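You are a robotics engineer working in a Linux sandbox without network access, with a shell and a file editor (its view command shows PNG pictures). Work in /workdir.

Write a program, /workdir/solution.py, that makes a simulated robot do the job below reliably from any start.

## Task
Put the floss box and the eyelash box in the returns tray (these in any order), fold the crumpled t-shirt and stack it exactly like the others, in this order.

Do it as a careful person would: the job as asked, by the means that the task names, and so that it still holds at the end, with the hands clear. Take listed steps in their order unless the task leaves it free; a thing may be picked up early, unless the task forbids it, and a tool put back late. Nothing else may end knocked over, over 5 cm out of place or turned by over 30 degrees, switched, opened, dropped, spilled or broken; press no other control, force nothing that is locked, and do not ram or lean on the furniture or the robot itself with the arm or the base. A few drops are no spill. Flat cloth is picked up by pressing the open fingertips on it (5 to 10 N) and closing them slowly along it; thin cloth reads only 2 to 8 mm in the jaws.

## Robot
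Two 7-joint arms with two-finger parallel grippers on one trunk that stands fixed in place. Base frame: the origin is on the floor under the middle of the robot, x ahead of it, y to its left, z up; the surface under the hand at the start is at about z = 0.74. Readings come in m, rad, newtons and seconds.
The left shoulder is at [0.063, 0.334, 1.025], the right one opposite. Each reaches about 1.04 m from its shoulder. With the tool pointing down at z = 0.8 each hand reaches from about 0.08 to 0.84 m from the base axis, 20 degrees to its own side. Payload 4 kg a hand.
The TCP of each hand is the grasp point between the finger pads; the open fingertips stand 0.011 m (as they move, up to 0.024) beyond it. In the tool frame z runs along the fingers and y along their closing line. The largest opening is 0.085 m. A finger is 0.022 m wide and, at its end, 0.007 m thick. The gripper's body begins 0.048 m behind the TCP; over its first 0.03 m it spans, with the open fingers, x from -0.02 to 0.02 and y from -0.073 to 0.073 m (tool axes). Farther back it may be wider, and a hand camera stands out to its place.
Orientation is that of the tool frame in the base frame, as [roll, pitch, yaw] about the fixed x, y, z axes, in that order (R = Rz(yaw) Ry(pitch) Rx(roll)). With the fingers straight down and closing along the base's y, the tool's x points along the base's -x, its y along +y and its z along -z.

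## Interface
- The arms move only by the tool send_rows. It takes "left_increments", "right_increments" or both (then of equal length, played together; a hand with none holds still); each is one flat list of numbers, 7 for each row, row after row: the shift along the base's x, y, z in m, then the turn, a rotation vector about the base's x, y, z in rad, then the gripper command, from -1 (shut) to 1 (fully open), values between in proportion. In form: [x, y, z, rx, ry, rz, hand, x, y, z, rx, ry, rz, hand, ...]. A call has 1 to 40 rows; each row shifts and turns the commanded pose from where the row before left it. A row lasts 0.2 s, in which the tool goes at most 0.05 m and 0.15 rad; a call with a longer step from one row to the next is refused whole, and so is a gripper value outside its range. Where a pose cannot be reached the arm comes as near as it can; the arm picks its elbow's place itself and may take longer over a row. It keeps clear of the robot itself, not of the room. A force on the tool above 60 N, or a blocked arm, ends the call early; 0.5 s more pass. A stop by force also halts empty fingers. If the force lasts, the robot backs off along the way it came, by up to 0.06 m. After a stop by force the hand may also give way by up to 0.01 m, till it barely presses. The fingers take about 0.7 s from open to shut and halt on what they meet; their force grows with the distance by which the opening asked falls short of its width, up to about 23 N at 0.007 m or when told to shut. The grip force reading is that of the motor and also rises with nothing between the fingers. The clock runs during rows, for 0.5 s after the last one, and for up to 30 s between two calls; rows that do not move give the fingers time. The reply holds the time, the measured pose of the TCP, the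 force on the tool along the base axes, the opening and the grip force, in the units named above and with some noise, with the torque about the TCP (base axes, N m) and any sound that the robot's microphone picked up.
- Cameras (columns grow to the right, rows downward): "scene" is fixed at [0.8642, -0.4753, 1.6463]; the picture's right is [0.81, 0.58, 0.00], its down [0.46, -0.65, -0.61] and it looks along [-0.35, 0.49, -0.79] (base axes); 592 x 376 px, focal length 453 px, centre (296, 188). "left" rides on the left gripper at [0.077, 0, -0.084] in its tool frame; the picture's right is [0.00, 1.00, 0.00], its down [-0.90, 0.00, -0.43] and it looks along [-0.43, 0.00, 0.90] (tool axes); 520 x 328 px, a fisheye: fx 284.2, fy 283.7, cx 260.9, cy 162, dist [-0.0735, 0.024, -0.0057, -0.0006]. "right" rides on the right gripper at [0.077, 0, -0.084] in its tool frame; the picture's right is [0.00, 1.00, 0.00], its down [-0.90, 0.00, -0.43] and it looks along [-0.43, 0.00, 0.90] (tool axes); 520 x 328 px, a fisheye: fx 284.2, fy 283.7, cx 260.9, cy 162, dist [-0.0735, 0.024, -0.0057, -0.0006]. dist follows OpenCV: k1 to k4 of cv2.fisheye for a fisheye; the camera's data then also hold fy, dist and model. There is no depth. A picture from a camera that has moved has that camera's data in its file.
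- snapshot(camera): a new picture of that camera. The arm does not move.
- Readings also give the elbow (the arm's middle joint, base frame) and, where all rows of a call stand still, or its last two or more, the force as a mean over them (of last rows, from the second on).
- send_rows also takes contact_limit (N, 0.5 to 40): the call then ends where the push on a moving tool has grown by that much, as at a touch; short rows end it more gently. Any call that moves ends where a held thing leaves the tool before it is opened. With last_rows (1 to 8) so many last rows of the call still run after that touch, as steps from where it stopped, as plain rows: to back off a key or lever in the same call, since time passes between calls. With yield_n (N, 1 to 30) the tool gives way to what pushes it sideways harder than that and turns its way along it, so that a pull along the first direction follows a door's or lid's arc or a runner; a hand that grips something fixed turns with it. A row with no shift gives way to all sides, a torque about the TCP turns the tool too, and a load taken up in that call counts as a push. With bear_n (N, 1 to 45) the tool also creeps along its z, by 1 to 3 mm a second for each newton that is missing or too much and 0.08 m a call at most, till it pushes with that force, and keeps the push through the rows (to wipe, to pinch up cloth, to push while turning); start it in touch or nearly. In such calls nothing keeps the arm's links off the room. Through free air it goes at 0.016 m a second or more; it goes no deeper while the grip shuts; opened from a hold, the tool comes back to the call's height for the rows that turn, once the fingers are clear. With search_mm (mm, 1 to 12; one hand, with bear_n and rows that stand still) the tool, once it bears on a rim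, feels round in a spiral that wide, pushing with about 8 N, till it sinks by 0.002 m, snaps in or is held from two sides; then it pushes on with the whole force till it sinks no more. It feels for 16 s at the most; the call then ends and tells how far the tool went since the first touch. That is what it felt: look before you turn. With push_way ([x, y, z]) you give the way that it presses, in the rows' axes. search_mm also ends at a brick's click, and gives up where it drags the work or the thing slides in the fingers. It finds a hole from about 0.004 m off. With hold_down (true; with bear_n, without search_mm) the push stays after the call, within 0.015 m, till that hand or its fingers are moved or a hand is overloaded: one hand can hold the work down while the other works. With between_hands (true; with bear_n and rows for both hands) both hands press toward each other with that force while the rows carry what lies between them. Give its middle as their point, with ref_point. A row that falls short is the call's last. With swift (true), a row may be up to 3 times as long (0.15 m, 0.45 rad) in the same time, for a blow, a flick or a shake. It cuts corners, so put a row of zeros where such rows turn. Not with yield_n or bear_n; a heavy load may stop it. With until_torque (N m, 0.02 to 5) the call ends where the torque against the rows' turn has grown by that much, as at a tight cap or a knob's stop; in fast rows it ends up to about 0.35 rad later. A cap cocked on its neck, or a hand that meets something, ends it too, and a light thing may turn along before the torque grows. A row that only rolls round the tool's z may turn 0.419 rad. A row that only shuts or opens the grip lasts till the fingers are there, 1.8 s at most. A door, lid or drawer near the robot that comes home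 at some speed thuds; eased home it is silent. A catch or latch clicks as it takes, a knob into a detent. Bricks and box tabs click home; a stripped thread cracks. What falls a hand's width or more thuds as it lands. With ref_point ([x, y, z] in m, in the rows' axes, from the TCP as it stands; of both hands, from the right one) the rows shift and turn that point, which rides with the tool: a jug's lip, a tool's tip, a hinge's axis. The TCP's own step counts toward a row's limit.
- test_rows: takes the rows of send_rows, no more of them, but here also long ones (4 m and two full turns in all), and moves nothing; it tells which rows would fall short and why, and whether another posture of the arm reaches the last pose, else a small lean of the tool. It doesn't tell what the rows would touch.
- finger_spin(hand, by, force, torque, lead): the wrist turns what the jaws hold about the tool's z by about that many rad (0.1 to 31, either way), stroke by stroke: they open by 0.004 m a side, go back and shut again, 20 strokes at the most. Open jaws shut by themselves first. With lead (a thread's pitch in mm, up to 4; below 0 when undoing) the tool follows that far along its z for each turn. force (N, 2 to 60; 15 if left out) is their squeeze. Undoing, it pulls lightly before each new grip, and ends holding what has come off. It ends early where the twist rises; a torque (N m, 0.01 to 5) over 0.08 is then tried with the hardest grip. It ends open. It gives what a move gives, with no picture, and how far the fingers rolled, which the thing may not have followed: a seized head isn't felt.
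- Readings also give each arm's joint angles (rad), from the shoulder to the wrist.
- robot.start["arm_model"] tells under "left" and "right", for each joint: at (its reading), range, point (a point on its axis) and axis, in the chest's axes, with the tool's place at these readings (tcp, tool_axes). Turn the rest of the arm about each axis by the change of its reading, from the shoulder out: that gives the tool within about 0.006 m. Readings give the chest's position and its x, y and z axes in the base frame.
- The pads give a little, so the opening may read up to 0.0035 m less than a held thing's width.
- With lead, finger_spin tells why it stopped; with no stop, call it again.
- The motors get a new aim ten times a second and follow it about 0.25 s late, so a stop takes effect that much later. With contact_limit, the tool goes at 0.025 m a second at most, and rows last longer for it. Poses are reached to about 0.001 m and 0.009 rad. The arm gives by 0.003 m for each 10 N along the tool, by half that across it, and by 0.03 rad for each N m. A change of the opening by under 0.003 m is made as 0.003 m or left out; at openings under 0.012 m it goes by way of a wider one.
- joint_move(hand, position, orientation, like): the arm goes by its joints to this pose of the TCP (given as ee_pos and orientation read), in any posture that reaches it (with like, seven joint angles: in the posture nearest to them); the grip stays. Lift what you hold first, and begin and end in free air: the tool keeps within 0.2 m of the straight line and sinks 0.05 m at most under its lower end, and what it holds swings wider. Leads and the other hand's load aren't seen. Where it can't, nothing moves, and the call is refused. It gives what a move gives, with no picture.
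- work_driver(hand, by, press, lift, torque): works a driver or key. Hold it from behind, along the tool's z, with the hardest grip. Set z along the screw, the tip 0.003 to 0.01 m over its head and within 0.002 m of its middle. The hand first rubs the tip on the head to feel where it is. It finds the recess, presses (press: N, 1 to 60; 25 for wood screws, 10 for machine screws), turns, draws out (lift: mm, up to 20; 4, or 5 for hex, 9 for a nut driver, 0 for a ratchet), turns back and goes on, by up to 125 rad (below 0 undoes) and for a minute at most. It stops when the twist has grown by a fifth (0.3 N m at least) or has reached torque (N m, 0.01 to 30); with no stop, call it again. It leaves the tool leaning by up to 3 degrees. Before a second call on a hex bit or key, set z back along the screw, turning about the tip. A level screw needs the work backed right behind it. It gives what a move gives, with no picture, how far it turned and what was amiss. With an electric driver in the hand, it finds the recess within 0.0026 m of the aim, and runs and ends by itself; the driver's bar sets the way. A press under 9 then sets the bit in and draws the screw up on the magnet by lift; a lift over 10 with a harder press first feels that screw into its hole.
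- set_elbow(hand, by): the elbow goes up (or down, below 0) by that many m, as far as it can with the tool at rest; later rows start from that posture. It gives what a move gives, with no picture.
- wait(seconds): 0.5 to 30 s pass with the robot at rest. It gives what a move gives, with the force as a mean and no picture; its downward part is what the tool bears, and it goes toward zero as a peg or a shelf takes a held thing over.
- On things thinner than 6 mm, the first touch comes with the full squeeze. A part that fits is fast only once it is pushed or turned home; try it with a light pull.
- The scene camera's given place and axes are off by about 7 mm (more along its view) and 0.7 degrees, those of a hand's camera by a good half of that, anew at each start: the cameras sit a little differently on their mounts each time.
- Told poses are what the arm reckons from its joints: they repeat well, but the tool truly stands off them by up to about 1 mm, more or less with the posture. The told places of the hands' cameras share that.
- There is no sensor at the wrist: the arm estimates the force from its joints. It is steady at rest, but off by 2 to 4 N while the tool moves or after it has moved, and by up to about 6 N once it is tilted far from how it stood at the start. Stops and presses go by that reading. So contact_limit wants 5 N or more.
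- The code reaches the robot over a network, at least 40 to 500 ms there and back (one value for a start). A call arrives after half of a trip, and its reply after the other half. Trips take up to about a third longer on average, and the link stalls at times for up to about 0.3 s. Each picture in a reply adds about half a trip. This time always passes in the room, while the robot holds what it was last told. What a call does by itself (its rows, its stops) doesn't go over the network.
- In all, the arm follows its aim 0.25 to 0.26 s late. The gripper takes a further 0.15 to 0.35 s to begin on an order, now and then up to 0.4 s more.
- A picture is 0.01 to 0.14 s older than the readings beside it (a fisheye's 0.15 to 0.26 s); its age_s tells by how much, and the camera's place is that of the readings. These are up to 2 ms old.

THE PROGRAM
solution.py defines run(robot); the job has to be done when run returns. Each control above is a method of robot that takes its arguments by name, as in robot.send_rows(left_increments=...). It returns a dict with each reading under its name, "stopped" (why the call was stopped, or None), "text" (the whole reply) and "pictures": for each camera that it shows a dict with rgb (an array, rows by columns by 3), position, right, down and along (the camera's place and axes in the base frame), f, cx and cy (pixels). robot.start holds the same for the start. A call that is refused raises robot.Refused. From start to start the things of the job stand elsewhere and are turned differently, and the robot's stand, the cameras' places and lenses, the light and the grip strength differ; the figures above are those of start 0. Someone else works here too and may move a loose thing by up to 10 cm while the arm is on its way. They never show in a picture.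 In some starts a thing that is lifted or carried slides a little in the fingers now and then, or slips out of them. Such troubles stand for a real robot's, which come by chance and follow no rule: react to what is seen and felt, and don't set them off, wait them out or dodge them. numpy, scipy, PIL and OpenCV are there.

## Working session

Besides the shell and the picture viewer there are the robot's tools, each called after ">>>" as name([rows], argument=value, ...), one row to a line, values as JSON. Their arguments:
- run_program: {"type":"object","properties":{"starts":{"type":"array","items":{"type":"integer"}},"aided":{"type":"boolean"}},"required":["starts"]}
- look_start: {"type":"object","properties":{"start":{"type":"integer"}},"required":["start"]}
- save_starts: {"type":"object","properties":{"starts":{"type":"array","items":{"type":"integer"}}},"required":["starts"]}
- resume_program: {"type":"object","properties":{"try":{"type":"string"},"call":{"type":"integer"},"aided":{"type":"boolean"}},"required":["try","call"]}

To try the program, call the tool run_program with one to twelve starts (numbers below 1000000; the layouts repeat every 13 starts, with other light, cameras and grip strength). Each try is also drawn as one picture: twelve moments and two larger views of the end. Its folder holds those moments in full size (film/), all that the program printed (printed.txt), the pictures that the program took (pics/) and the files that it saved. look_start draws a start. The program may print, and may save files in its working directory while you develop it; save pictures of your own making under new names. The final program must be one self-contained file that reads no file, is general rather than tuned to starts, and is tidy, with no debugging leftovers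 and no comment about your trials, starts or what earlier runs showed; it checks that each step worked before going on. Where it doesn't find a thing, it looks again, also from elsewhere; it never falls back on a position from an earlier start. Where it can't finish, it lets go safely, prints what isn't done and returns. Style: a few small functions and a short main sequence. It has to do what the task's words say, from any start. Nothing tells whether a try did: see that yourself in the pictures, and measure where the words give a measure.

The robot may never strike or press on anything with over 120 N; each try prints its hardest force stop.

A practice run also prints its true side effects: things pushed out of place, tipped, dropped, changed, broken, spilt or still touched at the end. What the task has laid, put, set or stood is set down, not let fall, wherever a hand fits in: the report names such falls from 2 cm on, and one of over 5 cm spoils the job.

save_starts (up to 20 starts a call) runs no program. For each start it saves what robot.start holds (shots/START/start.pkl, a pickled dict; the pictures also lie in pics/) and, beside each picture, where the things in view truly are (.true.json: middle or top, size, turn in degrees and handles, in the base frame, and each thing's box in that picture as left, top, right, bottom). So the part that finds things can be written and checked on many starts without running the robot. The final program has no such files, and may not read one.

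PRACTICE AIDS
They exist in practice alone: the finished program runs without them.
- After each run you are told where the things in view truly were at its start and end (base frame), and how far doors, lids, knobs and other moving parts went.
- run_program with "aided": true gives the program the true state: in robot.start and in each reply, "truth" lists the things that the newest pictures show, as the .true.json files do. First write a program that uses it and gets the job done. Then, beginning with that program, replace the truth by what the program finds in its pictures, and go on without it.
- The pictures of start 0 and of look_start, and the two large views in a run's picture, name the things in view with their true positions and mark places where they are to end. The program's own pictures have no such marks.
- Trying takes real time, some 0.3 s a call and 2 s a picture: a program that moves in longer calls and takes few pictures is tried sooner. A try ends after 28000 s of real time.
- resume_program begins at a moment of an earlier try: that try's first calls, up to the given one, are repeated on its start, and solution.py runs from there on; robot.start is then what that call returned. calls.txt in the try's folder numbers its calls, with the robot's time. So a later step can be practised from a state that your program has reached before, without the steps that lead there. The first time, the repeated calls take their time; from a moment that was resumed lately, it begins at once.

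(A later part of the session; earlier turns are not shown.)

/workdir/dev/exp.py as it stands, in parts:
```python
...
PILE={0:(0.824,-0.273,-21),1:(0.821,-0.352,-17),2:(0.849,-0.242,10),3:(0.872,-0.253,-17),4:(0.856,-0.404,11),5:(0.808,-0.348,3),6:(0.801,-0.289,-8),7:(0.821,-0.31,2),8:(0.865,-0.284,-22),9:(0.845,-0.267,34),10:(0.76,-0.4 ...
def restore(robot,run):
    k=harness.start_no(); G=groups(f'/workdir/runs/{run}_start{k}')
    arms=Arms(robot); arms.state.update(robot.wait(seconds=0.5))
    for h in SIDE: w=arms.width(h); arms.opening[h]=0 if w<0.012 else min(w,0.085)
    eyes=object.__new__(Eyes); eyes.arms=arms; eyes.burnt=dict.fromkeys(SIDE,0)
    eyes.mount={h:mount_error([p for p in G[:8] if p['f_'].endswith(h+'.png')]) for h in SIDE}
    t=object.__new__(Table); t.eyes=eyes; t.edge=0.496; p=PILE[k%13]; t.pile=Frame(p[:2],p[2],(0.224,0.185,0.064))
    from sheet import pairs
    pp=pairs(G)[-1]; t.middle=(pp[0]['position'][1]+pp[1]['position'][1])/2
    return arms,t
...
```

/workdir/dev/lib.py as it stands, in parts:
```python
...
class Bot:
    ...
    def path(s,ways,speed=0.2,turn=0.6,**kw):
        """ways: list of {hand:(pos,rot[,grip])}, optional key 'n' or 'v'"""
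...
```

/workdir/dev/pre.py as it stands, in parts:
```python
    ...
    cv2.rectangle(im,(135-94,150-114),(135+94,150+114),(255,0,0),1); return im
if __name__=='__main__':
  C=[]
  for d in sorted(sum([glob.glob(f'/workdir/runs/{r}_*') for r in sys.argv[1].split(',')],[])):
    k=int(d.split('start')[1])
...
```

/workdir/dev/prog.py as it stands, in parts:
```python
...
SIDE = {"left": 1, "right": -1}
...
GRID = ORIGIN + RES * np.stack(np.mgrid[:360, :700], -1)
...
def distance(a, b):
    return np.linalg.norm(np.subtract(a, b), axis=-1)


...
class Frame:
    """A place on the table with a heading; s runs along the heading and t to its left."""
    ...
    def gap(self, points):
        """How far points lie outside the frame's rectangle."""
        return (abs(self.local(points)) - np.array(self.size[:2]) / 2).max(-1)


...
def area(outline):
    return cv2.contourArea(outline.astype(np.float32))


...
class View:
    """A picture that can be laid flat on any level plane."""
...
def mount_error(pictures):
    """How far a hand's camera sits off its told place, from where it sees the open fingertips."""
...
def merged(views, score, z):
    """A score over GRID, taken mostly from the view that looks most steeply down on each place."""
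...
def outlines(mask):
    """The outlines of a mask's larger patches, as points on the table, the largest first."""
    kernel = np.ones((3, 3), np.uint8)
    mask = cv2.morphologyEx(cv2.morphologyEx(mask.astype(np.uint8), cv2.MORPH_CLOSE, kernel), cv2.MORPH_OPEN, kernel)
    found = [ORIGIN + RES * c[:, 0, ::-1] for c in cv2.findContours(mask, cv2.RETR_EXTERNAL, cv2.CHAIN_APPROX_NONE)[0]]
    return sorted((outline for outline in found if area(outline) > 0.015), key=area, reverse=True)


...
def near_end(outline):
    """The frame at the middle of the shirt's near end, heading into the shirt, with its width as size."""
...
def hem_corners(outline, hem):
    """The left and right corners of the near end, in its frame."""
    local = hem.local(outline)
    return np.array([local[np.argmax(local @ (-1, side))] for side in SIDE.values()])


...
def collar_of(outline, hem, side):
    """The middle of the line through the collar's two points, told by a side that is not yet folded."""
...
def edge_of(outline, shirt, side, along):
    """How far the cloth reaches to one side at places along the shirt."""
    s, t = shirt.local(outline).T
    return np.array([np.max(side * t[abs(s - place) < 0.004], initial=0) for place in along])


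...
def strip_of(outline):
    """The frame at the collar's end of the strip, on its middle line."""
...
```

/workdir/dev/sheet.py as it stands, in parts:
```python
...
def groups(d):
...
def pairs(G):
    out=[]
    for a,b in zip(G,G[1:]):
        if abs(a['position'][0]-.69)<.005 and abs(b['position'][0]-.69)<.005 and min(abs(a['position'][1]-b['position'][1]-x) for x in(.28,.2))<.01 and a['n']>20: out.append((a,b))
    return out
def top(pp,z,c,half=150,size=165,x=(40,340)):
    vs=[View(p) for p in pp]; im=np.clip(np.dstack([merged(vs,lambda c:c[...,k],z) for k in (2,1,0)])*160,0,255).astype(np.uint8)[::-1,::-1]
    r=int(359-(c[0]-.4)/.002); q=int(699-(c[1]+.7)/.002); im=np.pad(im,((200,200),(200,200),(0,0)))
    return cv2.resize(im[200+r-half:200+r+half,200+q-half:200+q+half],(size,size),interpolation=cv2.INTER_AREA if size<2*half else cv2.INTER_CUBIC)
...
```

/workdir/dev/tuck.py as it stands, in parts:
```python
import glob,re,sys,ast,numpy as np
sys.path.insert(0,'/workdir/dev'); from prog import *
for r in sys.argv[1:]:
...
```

View /workdir/tmp/z.png

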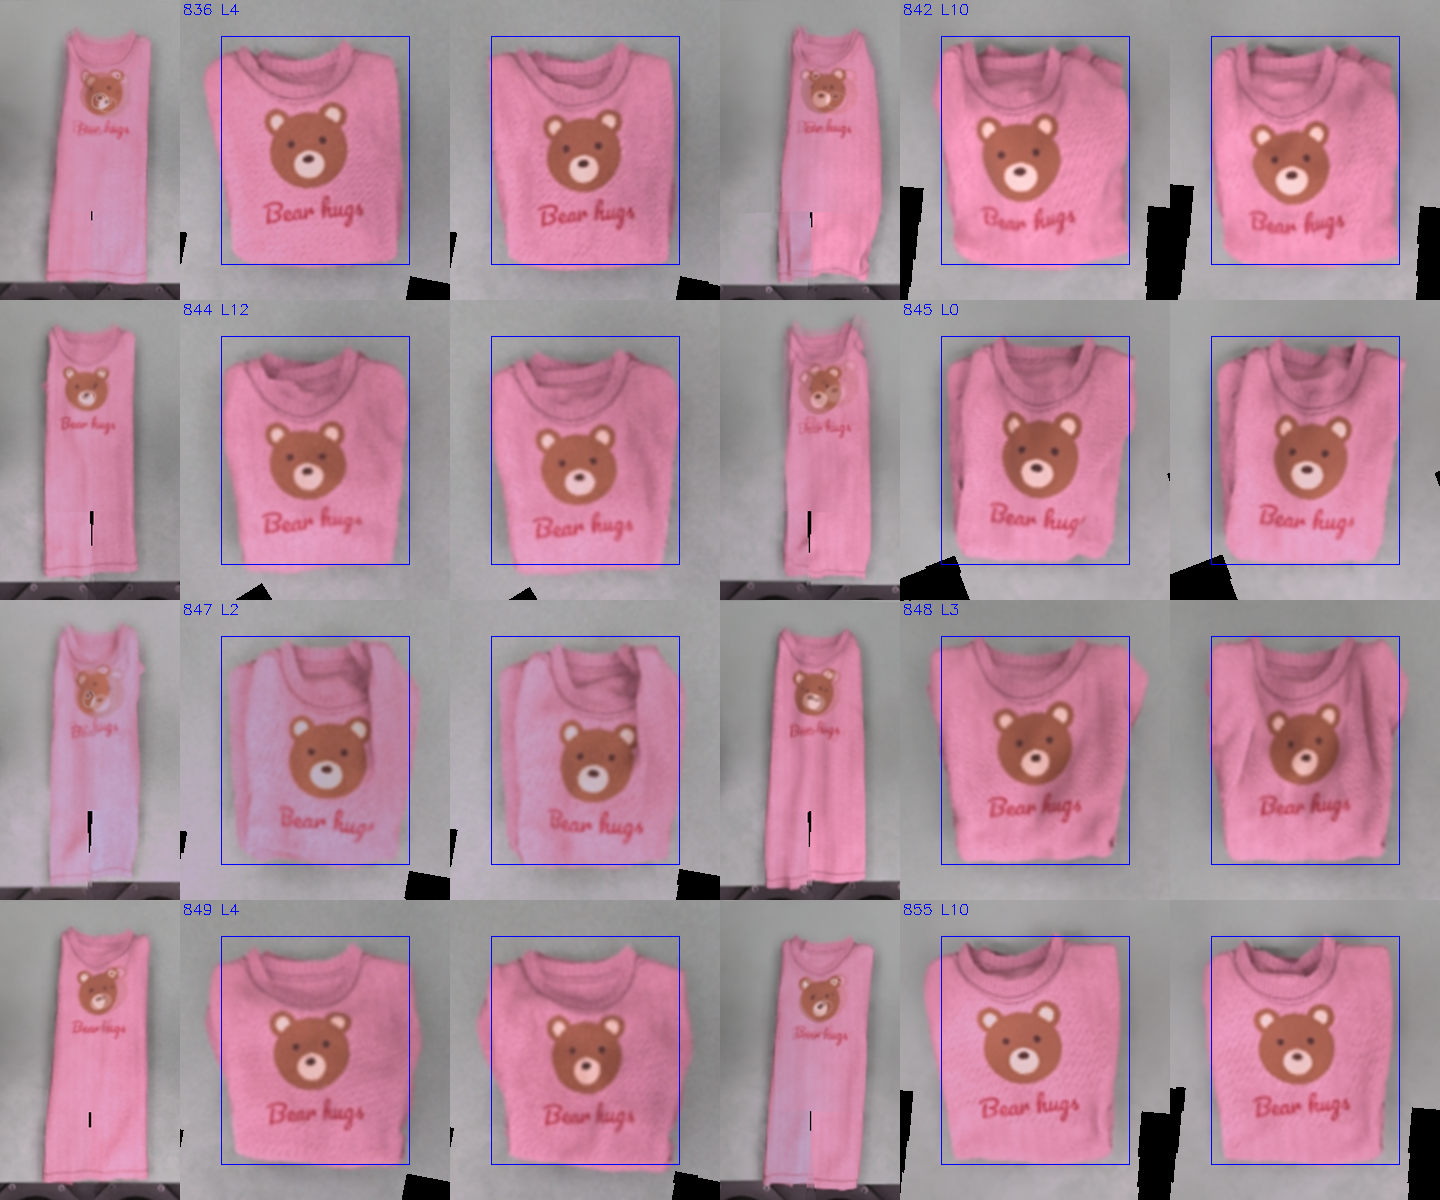

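```bash
cd /workdir && cat > dev/stages.py <<'E'
"""stages.py RUNS starts: the last three views of the loose shirt, chest end, each camera alone"""
import sys,glob,numpy as np,cv2
sys.path.insert(0,'/workdir/dev'); from prog import *; import sheet
C=[]
for d in sorted(sum([glob.glob(f'/workdir/runs/{r}_*') for r in sys.argv[1].split(',')],[])):
    k=int(d.split('start')[1])
    if len(sys.argv)>2 and str(k) not in sys.argv[2].split(','): continue
    G=sheet.groups(d); pr=sheet.pairs(G); row=[]
    for i,pp in enumerate(pr[-3:]):
        y=(pp[0]['position'][1]+pp[1]['position'][1])/2
        if i<2: row.append(sheet.top(pp,.748,(.73,y),140,330))
        else:
            for p in pp: row.append(sheet.top([p],.752,(.82,y),85,330)[:,30:300])
    im=np.hstack(row); cv2.putText(im,f'{k} L{k%13} n{len(pr)}',(2,14),0,.5,(255,0,0),1); C.append(im)
cv2.imwrite('/workdir/tmp/z.png',np.vstack(C))
E
python3 dev/stages.py 053,054 842,845,847,848,844; cat dev/tuck.py | head -40; cat dev/build.py; sed -n 1,80p dev/exp.py
```

```text
import glob,re,sys,ast,numpy as np
sys.path.insert(0,'/workdir/dev'); from prog import *
for r in sys.argv[1:]:
  for d in sorted(glob.glob(f'/workdir/runs/{r}_start*')):
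    log=open(d+'/log.txt').read()
    m=re.findall(r'\] (top\d+) own (\[\[.*?\]\]) neck (\[.*?\])[^\n]*TOP (\S+)\n\[[^\]]*\] fold (-?1) ',log)
    if not m: continue
    top,own,neck,z,side=m[-1]; o=np.load(f'{d}/{top}.npy'); s=rectangle(o); own=ast.literal_eval(own)
    along=np.linspace(-0.2,0.15,3); L,R=(np.array([edge_of(o,s,side,a) for a in along]) for side in (1,-1))
    print(d.split('/')[-1].ljust(13),(1000*s.local(own)).round().astype(int).tolist(),'neck t',int(1000*s.local(ast.literal_eval(neck))[1]),'w',(1000*(L+R)).round().astype(int),'fill',round(area(o)/np.prod(s.size),2),z)
import re,subprocess
s=open('/workdir/dev/prog.py').read()
s=s.replace('def note(*words):\n    pass\n\n\n','')
s='\n'.join(l for l in s.split('\n') if not re.match(r'\s*(if [^:]*: )?note\(',l))
assert 'note(' not in s
open('/workdir/solution.py','w').write(s); compile(s,'solution.py','exec'); print(len(s.split('\n')),'lines; longest',max(map(len,s.split('\n'))))
"""experiments on stacking, resumed from an unaided run"""
import sys,glob,json,os; sys.path.insert(0,'/workdir/dev')
import prog,harness
from prog import *
from sheet import groups
PILE={0:(0.824,-0.273,-21),1:(0.821,-0.352,-17),2:(0.849,-0.242,10),3:(0.872,-0.253,-17),4:(0.856,-0.404,11),5:(0.808,-0.348,3),6:(0.801,-0.289,-8),7:(0.821,-0.31,2),8:(0.865,-0.284,-22),9:(0.845,-0.267,34),10:(0.76,-0.456,5),11:(0.807,-0.368,-5),12:(0.829,-0.346,-32)}
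def restore(robot,run):
    k=harness.start_no(); G=groups(f'/workdir/runs/{run}_start{k}')
    arms=Arms(robot); arms.state.update(robot.wait(seconds=0.5))
    for h in SIDE: w=arms.width(h); arms.opening[h]=0 if w<0.012 else min(w,0.085)
    eyes=object.__new__(Eyes); eyes.arms=arms; eyes.burnt=dict.fromkeys(SIDE,0)
    eyes.mount={h:mount_error([p for p in G[:8] if p['f_'].endswith(h+'.png')]) for h in SIDE}
    t=object.__new__(Table); t.eyes=eyes; t.edge=0.496; p=PILE[k%13]; t.pile=Frame(p[:2],p[2],(0.224,0.185,0.064))
    from sheet import pairs
    pp=pairs(G)[-1]; t.middle=(pp[0]['position'][1]+pp[1]['position'][1])/2
    return arms,t
SH=[]
def peek(table):
    SH.append(cv2.resize(table.eyes.arms.robot.snapshot(camera='left')['pictures']['left']['rgb'][35:215,166:354,::-1],(240,230),interpolation=cv2.INTER_CUBIC)); cv2.imwrite('seq.png',np.hstack(SH))
def watcher(pile):
    spot=np.array([*pile.at(0.05,0),0.9]); yaw=bearing(spot[:2]-shoulder('left')[:2])-8; turn=tool(yaw,100)
    return within_reach('left',Pose(spot-turn.apply(CAMERA+0.46*SIGHT),turn,OPEN))
def final(table,tag):
    pile=table.pile; view=table.eyes.from_above(pile.origin); z=TABLE+pile.size[2]+0.02
    c=view.flat(z); o=outlines(cloth(c)>0.55); o=min(o,key=lambda o:distance(o.mean(0),pile.origin)); l=pile.local(o)
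    prog.note('result',tag,l.min(0).round(3),l.max(0).round(3))
    g=np.stack(np.mgrid[0.15:-0.15:230j,0.15:-0.15:240j],-1)@pile.axes+pile.origin; m=((g-ORIGIN)/RES)[...,::-1].astype(np.float32)
    im=np.clip(np.nan_to_num(cv2.remap(np.ascontiguousarray(c[...,2::-1]),m,None,cv2.INTER_CUBIC))*160,0,255).astype(np.uint8)
    cv2.rectangle(im,(120-76,115-88),(120+76,115+88),(255,0,0),1); cv2.putText(im,tag,(2,12),0,.45,(255,0,0),1)
    SH.append(im); cv2.imwrite('seq.png',np.hstack(SH))
def stack2(arms,table,packet,V,z0=TABLE-0.0005,watch=True):
    pile=table.pile; hand='right'; side,top,s=-1,TABLE+pile.size[2],V.get('back',0.016)-packet.size[0]/2
    def holding(frame,s,z,roll): return {hand:tips_at(frame.at(s,0,z),rolled(tool(frame.yaw-side*90),frame,roll))}
    o=V.get('o',0.05)
    arms.go({hand:holding(packet,s,z0+0.14,25)[hand]._replace(opening=o),'left':resting('left',packet.origin[1])})
    pinch(arms,table,{hand:(packet.at(s,0),tool(packet.yaw-side*90))},o,z0)
    arms.go(*(holding(packet,(s if i==0 else 0)+a,z0+b,r) for i,(a,b,r) in enumerate(V['lift'])),speed=V.get('vlift',0.15))
    check_hold(arms,[hand])
    arms.go(*([holding(packet,0.07,top+0.26,V['carry'])] if z0<0.75 else []),holding(pile,V['way'][0][0],top+0.26,V['way'][0][2]),speed=0.15)
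    if watch: arms.go({'left':watcher(pile)}); peek(table)
    else: arms.robot.wait(seconds=2)
    way=[holding(pile,a,top+b,r) for a,b,r in V['way']]
    if watch:
        for w in way: arms.go(w,speed=V.get('v',0.12)); peek(table)
    else: arms.go(*way,speed=V.get('v',0.12))
    check_hold(arms,[hand])
    loose={hand:shifted(arms.pose(hand),0.008*UP)._replace(opening=0.03)}
    arms.go(loose,loose,speed=0.02)
    arms.shift([hand],[*-0.04*pile.axes[0],0.07])
BASE=dict(lift=[(0.03,0.10,30),(0.05,0.24,50)],carry=60,way=[(0.15,0.19,70),(0.04,0.1,55),(-0.088,0.012,35)])
def go(robot,run,V,pat=False):
    def entry(robot):
        arms,t=restore(robot,run); prog.note('V',V)
        packet=packet_of(t.shirt(TABLE+0.02),0); t.pile=find_pile(t.eyes,t.pile.origin)
        stack2(arms,t,packet,V,watch=V.get('watch',True))
        final(t,str(harness.start_no()))
        if pat: smooth(arms,t.pile); final(t,'pat')
    harness.go(robot,prog,entry)

# ---- two hands
Q=dict(t=0.04,far=0.09,touch=0.19,end=0.022,low=0.012,roll=65,slack=0.008,settle=2,v=0.12,short=0.014,o=0.06)
def hold2(frame,s,z,roll,yaw,t):
    hands=Frame(frame.origin,yaw)
    return {hand:tips_at(frame.at(s,side*t,z),rolled(tool(yaw-side*90,40),hands,roll)) for hand,side in SIDE.items()}
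def plan2(pile,V):
    top=TABLE+pile.size[2]; t=V['t']
    ok=lambda s:all(np.linalg.norm(wrist_from_shoulder(h,p))<0.726 for h,p in hold2(pile,s,top+V['touch']+0.04,90,0,t).items())
    far=next(s for s in np.arange(V['far'],-0.1,-0.002) if ok(s))
    end=V['end']-pile.size[0]/2; back=min(end,far-(V['touch']-V['low'])+V['slack'])
    over=[hold2(pile,far-0.12,top+V['touch']+0.05,80,0,t),hold2(pile,far,top+V['touch']+0.04,90,0,t)]
    down=[hold2(pile,far,top+V['touch']+0.005,90,0,t),hold2(pile,back,top+V['low'],V['roll'],pile.yaw/2,t)]
    return far,back,end,over,down,hold2(pile,end,top+V['low'],V['roll'],pile.yaw/2,t)
def lay2(arms,table,V):
    pile=table.pile; far,back,end,over,down,last=plan2(pile,V); prog.note('plan',round(far,3),'push',round(end-back,3))
    arms.go(*over,speed=0.15); arms.robot.wait(seconds=V['settle']); check_hold(arms,SIDE)
    arms.go(*down,speed=V['v'])
    if end-back>0.002: arms.go(last,speed=0.05)
    check_hold(arms,SIDE)
    loose={h:shifted(arms.pose(h),0.008*UP)._replace(opening=0.028) for h in SIDE}
    arms.go(loose,loose,speed=0.02)
```

View /workdir/tmp/z.png

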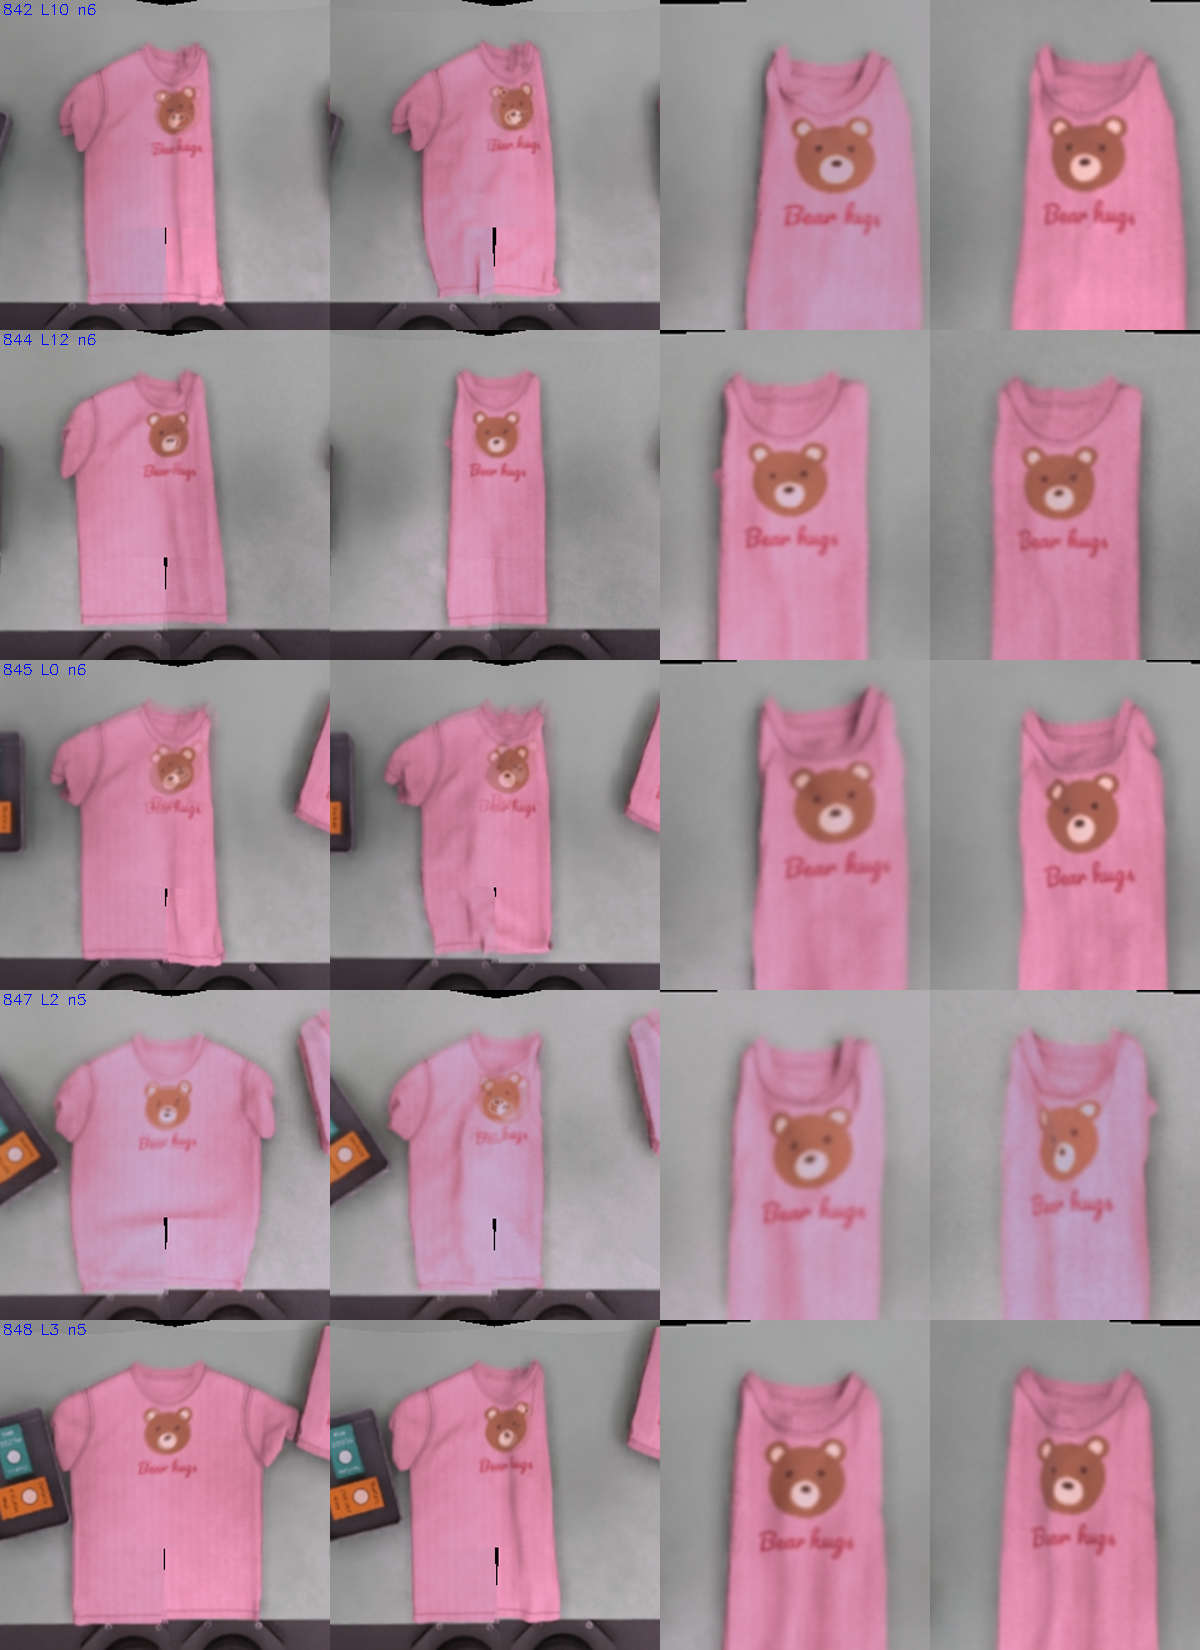

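```bash
cd /workdir && cat > dev/flat.py <<'E'
"""flat.py RUNS which: one stage of every try (flat: the view before the first fold; one: after it)"""
import sys,glob,pickle,os,numpy as np,cv2
sys.path.insert(0,'/workdir/dev'); from prog import *; import sheet
from exp import PILE
from multiprocessing import Pool
def one(d):
    k=int(d.split('start')[1]); f=f'/workdir/tmp/st_{os.path.basename(d)}.pkl'
    if os.path.exists(f): return pickle.load(open(f,'rb'))
    G=sheet.groups(d); pr=sheet.pairs(G); p=PILE[k%13]; pile=Frame(p[:2],p[2],(.229,.189)); out=[]
    me={h:mount_error([p for p in G if p['f_'].endswith(h+'.png')][:4]) for h in SIDE}
    for pp in pr:
        vs=[View(p,me[p['f_'].split('_')[-1][:-4]]) for p in pp]; y=(pp[0]['position'][1]+pp[1]['position'][1])/2
        o=outlines((merged(vs,cloth,.747)>.55)&(pile.gap(GRID)>.012))[0]
        out.append(dict(o=o,im=sheet.top(pp,.748,(.73,y),140,280),n=pp[0]['n']))
    pickle.dump((k,out),open(f,'wb')); return k,out
def load(runs):
    D=sorted(sum([glob.glob(f'/workdir/runs/{r}_*') for r in runs.split(',')],[]))
    with Pool(4) as P: return P.map(one,D)
def flat_index(out): return max(i for i,s in enumerate(out) if area(s['o'])>.115 or i==0)
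if __name__=='__main__':
    C=[]
    for k,out in load(sys.argv[1]):
        i=flat_index(out); o=out[i]['o']; hem=near_end(o); c=hem_corners(o,hem)
        W=lambda o,f,al:(1000*(edge_of(o,f,1,al)+edge_of(o,f,-1,al))).round().astype(int).tolist()
        st=strip_of(out[-1]['o'])
        print(k,f'L{k%13:<2d} n',len(out),'flat',i,f'area {area(o):.4f} hem {hem.size*1000:.0f} corners {distance(*c)*1000:.0f} len {distance(collar_of(o,hem,-1),hem.origin)*1000:.0f} W',W(o,hem,[.015,.1,.2]),'strip',W(out[-1]['o'],st,[-.04,-.07,-.12,-.2,-.3,-.4]))
        im=out[min(i+int(sys.argv[2]),len(out)-1)]['im'].copy(); cv2.putText(im,f'{k} L{k%13}',(2,14),0,.5,(255,0,0),1); C.append(im)
    C+=[C[0]*0]*(-len(C)%6); cv2.imwrite('/workdir/tmp/z.png',np.vstack([np.hstack(C[i:i+6]) for i in range(0,len(C),6)]))
E
nproc; time python3 dev/flat.py 053,054 0; cp tmp/z.png tmp/z0.png; python3 dev/flat.py 053,054 1 >/dev/null
```

```text
2
832 L0  n 5 flat 2 area 0.1395 hem 318 corners 306 len 439 W [312, 320, 322] strip [142, 146, 152, 162, 170, 170]
833 L1  n 5 flat 2 area 0.1391 hem 325 corners 316 len 434 W [318, 326, 324] strip [144, 154, 160, 170, 178, 184]
834 L2  n 5 flat 2 area 0.1402 hem 321 corners 310 len 435 W [314, 324, 324] strip [156, 152, 160, 170, 176, 172]
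835 L3  n 5 flat 2 area 0.1384 hem 320 corners 304 len 438 W [310, 322, 320] strip [137, 139, 143, 153, 163, 176]
836 L4  n 5 flat 2 area 0.1367 hem 320 corners 310 len 434 W [314, 322, 318] strip [147, 146, 150, 159, 170, 175]
837 L5  n 5 flat 2 area 0.1367 hem 313 corners 296 len 437 W [300, 316, 316] strip [138, 138, 144, 154, 164, 172]
838 L6  n 5 flat 2 area 0.1373 hem 314 corners 306 len 431 W [304, 320, 320] strip [138, 144, 149, 155, 157, 156]
839 L7  n 5 flat 2 area 0.1391 hem 317 corners 300 len 436 W [310, 320, 322] strip [138, 144, 148, 158, 162, 168]
840 L8  n 5 flat 2 area 0.1388 hem 314 corners 302 len 435 W [304, 316, 318] strip [150, 156, 166, 170, 178, 182]
841 L9  n 5 flat 2 area 0.1387 hem 320 corners 302 len 436 W [314, 320, 322] strip [144, 148, 158, 162, 168, 172]
842 L10 n 6 flat 2 area 0.1376 hem 314 corners 310 len 440 W [312, 320, 320] strip [132, 144, 154, 168, 176, 156]
843 L11 n 5 flat 2 area 0.1398 hem 320 corners 310 len 435 W [314, 322, 324] strip [140, 142, 148, 162, 170, 174]
844 L12 n 6 flat 2 area 0.1375 hem 318 corners 302 len 435 W [309, 321, 323] strip [146, 150, 152, 152, 154, 158]
845 L0  n 6 flat 2 area 0.1386 hem 319 corners 316 len 438 W [318, 320, 318] strip [134, 140, 138, 144, 150, 152]
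846 L1  n 5 flat 2 area 0.1381 hem 317 corners 300 len 435 W [306, 318, 320] strip [134, 136, 140, 152, 164, 172]
847 L2  n 5 flat 2 area 0.1320 hem 297 corners 268 len 431 W [278, 314, 320] strip [140, 152, 150, 150, 152, 148]
848 L3  n 5 flat 2 area 0.1393 hem 316 corners 308 len 440 W [312, 316, 318] strip [140, 146, 150, 158, 166, 170]
849 L4  n 5 flat 2 area 0.1422 hem 322 corners 318 len 438 W [320, 324, 324] strip [152, 152, 154, 162, 172, 180]
850 L5  n 5 flat 2 area 0.1397 hem 322 corners 312 len 438 W [316, 322, 322] strip [144, 148, 152, 160, 172, 172]
851 L6  n 5 flat 2 area 0.1402 hem 317 corners 308 len 437 W [312, 322, 326] strip [130, 140, 148, 160, 176, 186]
852 L7  n 5 flat 2 area 0.1402 hem 323 corners 320 len 434 W [322, 322, 322] strip [140, 142, 144, 156, 170, 178]
853 L8  n 5 flat 2 area 0.1386 hem 322 corners 312 len 435 W [318, 324, 322] strip [138, 144, 146, 156, 164, 166]
854 L9  n 7 flat 2 area 0.1372 hem 318 corners 304 len 436 W [308, 320, 320] strip [153, 159, 157, 159, 157, 155]
855 L10 n 5 flat 2 area 0.1382 hem 318 corners 314 len 434 W [312, 320, 320] strip [157, 155, 157, 163, 167, 165]
real	0m28.464s
user	0m51.345s
sys	0m4.318s
```

View /workdir/tmp/z0.png

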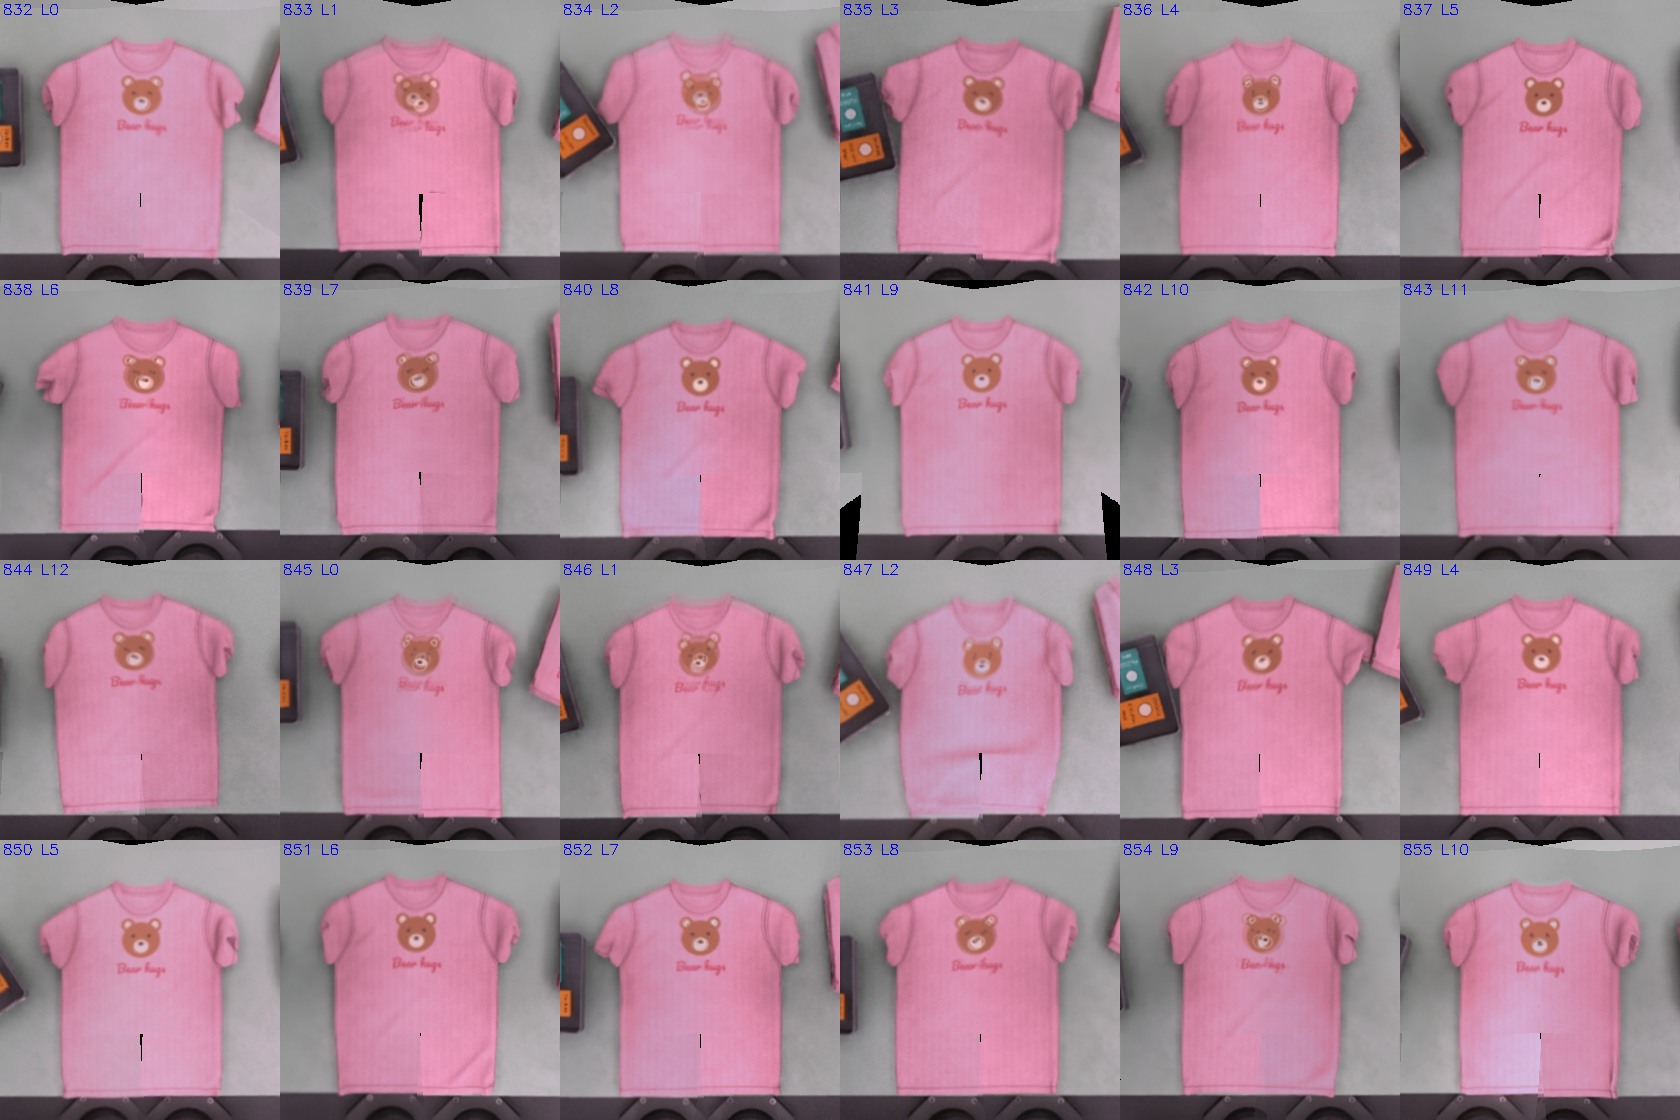

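View /workdir/tmp/z.png

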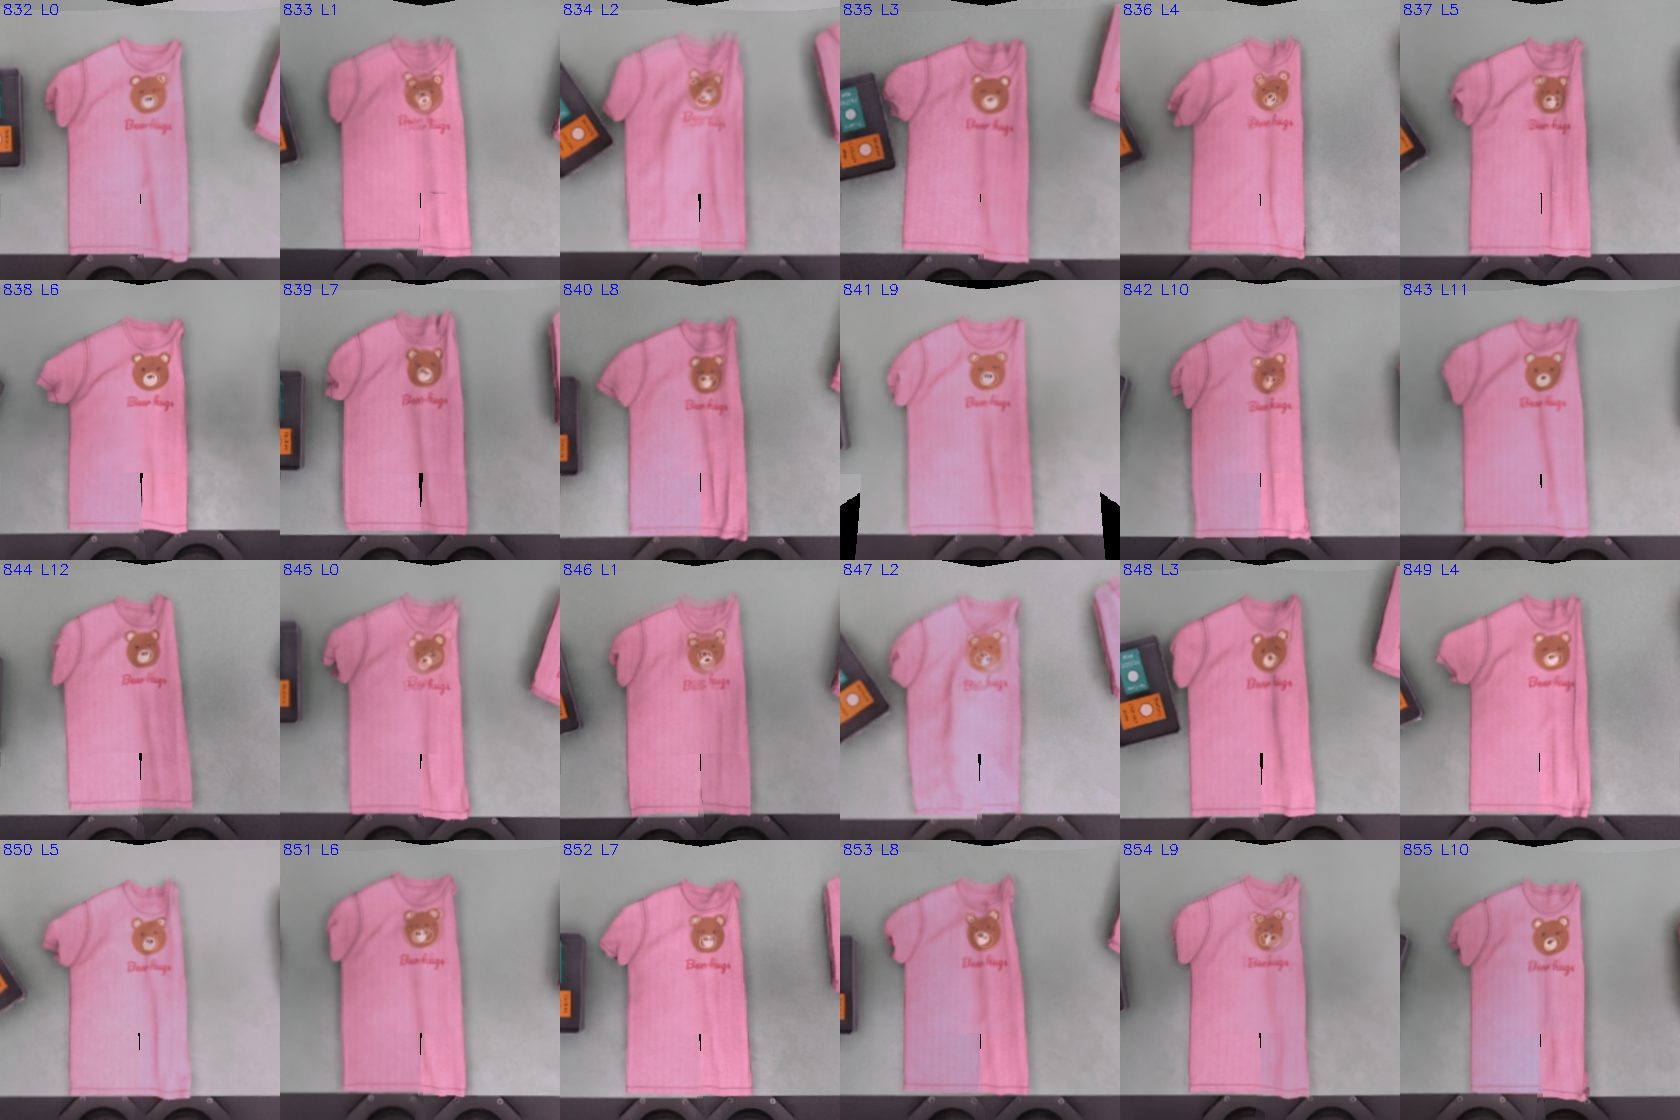

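```bash
cd /workdir && cat > tmp/b.py <<'E'
import sys; sys.path.insert(0,'/workdir/dev')
from flat import *
for k,out in load(sys.argv[1]):
    i=flat_index(out); r=[]
    for s in out[i+1:]:
        o=s['o']; hem=near_end(o); side=-1 if hem.size>.205 else 1
        along=np.arange(0.008,0.36,0.008); e=edge_of(o,hem,side,along); res=e-np.polyval(np.polyfit(along,e,1),along)
        r.append(f"{'R' if side<0 else 'L'} w{hem.size*1000:.0f} b{res.max()*1000:.1f}@{along[res.argmax()]*1000:.0f}")
    print(k,f'L{k%13:<2d}',' | '.join(r))
E
python3 tmp/b.py 053,054; cat dev/bulge.py; ls runs | sed 's/_start.*//' | uniq -c | tail -22 | tr '\n' ';'; cat dev/harness.py
```

```text
832 L0  R w238 b2.4@200 | L w170 b2.4@168
833 L1  R w246 b2.4@232 | L w182 b2.6@168
834 L2  R w234 b1.8@32 | L w176 b2.8@184
835 L3  R w242 b1.5@264 | L w172 b2.9@80
836 L4  R w233 b1.4@280 | L w172 b2.8@144
837 L5  R w237 b2.0@256 | L w172 b2.0@96
838 L6  R w235 b3.1@176 | L w155 b2.1@208
839 L7  R w244 b2.4@256 | L w169 b2.7@88
840 L8  R w235 b3.0@256 | L w181 b2.3@152
841 L9  R w246 b1.3@104 | L w172 b5.0@328
842 L10 R w226 b5.7@8 | R w216 b3.4@168 | L w163 b3.7@192
843 L11 R w242 b2.6@240 | L w174 b1.9@224
844 L12 R w244 b2.0@136 | L w166 b7.2@320 | L w155 b4.7@336
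845 L0  R w234 b5.0@24 | R w214 b1.9@216 | L w152 b2.3@216
846 L1  R w242 b2.0@136 | L w171 b1.6@232
847 L2  R w214 b2.7@216 | L w150 b1.9@232
848 L3  R w244 b2.3@56 | L w170 b3.2@120
849 L4  R w243 b2.1@144 | L w176 b2.7@120
850 L5  R w242 b2.3@64 | L w171 b2.9@176
851 L6  R w246 b2.4@232 | L w182 b2.8@144
852 L7  R w248 b2.1@232 | L w176 b2.6@104
853 L8  R w245 b3.5@224 | L w168 b2.6@88
854 L9  R w243 b3.1@208 | L w172 b5.1@336 | L w153 b5.7@344 | L w154 b2.3@136
855 L10 R w228 b3.7@24 | L w166 b2.1@152
import glob,re,sys,numpy as np,cv2
sys.path.insert(0,'/workdir/dev'); from prog import *
def bulge(outline, hem, side):
    along = np.arange(0.008, 0.36, 0.008)
    edge = np.array([edge_of(outline, hem, side, s) for s in along])
    return np.max(edge - np.polyval(np.polyfit(along, edge, 1), along))
A=[]
for d in sorted(glob.glob('/workdir/runs/0[34]*_start*')):
    try: log=open(d+'/log.txt').read()
    except: continue
    if '] strip' not in log or int(d.split('/')[-1][:3])<40: continue
    m=re.findall(r'\] (top\d+)[^\n]*\n\[[^\]]*\] fold (-?1) ',log)
    for top,side in m:
        o=np.load(f'{d}/{top}.npy'); side=int(side); hem=near_end(o)
        A.append((round(1000*bulge(o,hem,side),1),d.split('/')[-1],top,side,round(hem.size,3)))
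A.sort(); print(len(A),[a[0] for a in A]); print(*A[-14:],sep='\n')
R=[]
for a in A[-14:]:
    f=f'runs/{a[1]}/{a[2]}.png'; o=np.load(f[:-3]+'npy'); c=o.mean(0); im=np.pad(cv2.imread(f),((200,200),(200,200),(0,0)))
    r=int(359-(c[0]-.4)/.002)+200; q=int(699-(c[1]+.7)/.002)+200; im=im[r-125:r+125,q-95:q+95].copy(); cv2.putText(im,f'{a[0]} {a[3]}',(2,12),0,.45,(255,0,0),1); R.append(im)
cv2.imwrite('tmp/z.png',np.vstack([np.hstack(R[:7]),np.hstack(R[7:])]))
     12 033;     12 034;     12 035;     12 036;     12 037;      1 038;      1 039;      1 040;      1 041;      1 042;      1 043;     12 044;     12 045;     12 046;     12 047;     12 048;     12 049;     12 050;     12 051;     12 052;     12 053;     12 054;"""dev wrapper: logs notes, replies and truth to log.txt, saves top views"""
import os,re,time,json,traceback,numpy as np,cv2
def start_no(): return int(re.search(r'start(\d+)',os.getcwd()).group(1))
class Spy:
    def __init__(s,robot,prog):
        s.r=robot; s.prog=prog; s.start=robot.start; s.Refused=robot.Refused; s.clock=0; s.n=0; s.f=open('log.txt','w'); s.truth={}; s.sides=[]; s.k=0; s.t0=time.time()
        prog.note=s.note; s.snaps=getattr(prog,'SNAPS',False)
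    def w(s,*a): print(f'[{s.n} {s.clock:.0f}s]',*a,file=s.f,flush=True)
    def note(s,*a):
        if not isinstance(a[0],str): a=('-',*a)
        if a[0]=='outline':
            p=s.prog; z=a[3] if len(a)>3 else 0.748
            im=np.ascontiguousarray(np.clip(np.dstack([p.merged(a[1],lambda c:c[...,k],z) for k in (2,1,0)])*160,0,255).astype(np.uint8))
            cv2.imwrite(f'top{s.k:02d}.png',im[::-1,::-1]); np.save(f'top{s.k:02d}.npy',a[2])
            t=s.truth.get('pink t-shirt')
            s.w(f'top{s.k:02d}',*([ 'own',np.round(t['own_corners'],3).tolist(),'neck',t['neck'],'open',t['lies_open'],'TOP',t['top_z']] if t else [])); s.k+=1
        elif a[0]=='top': pass
        elif a[0]=='side':
            s.sides=s.sides+[i[20:270,135:385,::-1] for i in a[1:]]; cv2.imwrite('side.png',np.hstack(s.sides))
        elif a[0]=='snap':
            if s.snaps: s.snapshot(camera='scene'); s.w('snap',*a[1:])
        else: s.w(*[re.sub(r'np\.float\d+\(([^)]*)\)',r'\1',str(x)) for x in a])
    def __getattr__(s,name):
        def call(**kw):
            s.n+=1
            try: r=getattr(s.r,name)(**kw)
            except s.r.Refused as e: s.w('REFUSED',name,e); raise
            s.clock=r.get('clock',s.clock)
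            for t in r.get('truth',[]): s.truth[t['name']]=t
            odd=[l for l in r['text'].split('\n') if not re.match(r'((left|right)_(ee_pos|orientation|ft_force|ft_torque|grip_width|finger_force|joint angles|elbow)|clock|chest|left joints|right joints|stops so far)',l)]
            if name not in('snapshot','test_rows') and (r['stopped'] or odd): s.w('!',name,r['stopped'],odd)
            return r
        return call
def go(robot,prog,entry=None):
    spy=Spy(robot,prog); spy.w('P',getattr(prog,'P',None))
    try: (entry or prog.run)(spy)
    except Exception: spy.w(traceback.format_exc()); print('CRASH',traceback.format_exc()[-300:])
    try:
        if 'table' in spy.__dict__: inspect(prog,spy.table)
    except Exception: spy.w(traceback.format_exc())
    spy.w('end real',round(time.time()-spy.t0),spy.truth.get('pink t-shirt'))
def inspect(p,table):
    pile=table.pile; arms=table.eyes.arms; top=p.TABLE+pile.size[2]
    view=table.eyes.view('right' if 'right' in table.eyes.good else 'left')
    outline=p.outlines(p.cloth(view.flat(top+0.02))>0.55)[0]
    p.note("outline",[view],outline,top+0.02)
    p.note("stacked",pile.local(outline).min(0).round(3),pile.local(outline).max(0).round(3))
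    pose={"right":p.Pose(np.array([*(pile.origin-0.17*p.heading(5)),top+0.06]),p.tool(5,75),p.OPEN)}
    arms.go(pose,pose)
    p.note("side",view.picture["rgb"],table.eyes.picture("right")["rgb"])
    arms.shift(["right"],0.1*p.UP)
def restore(robot,prog,run,**over):
    """Arms and Table as they were in an earlier try"""
    import glob,pickle
    from lib import loadpic
    arms=prog.Arms(robot); arms.state.update(robot.wait(seconds=0.5))
    for h in prog.SIDE: w=arms.width(h); arms.opening[h]=0 if w<0.012 else min(w,0.085)
    eyes=object.__new__(prog.Eyes); eyes.arms=arms; eyes.good=list(prog.SIDE)
    pics={h:[loadpic(f) for f in sorted(glob.glob(f'/workdir/runs/{run}/pics/*_{h}.png'))[:4]] for h in prog.SIDE}
    eyes.mount={h:prog.mount_error(pics[h]) for h in pics}; eyes.first=[prog.View(p,eyes.mount[h]) for h in pics for p in pics[h]]
    t=object.__new__(prog.Table); t.eyes=eyes; log=open(f'/workdir/runs/{run}/log.txt').read()
    num=lambda l:[float(x) for x in re.findall(r'-?\d+\.?\d*(?:e-?\d+)?',l)]
    t.edge,t.hem,t.middle=num(re.search(r'\] table (.*)',log).group(1))[:3]
    p=num(re.search(r'\] pile (.*)',log).group(1)); t.pile=prog.Frame(p[:2],p[2],(p[3],p[4],p[5]-0.737))
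    p=num(re.findall(r'fit returns tray (.*)',log)[-1]); t.places={prog.TRAY:prog.Frame(p[1:3],p[3],prog.TRAY.size)}
    return arms,t
```

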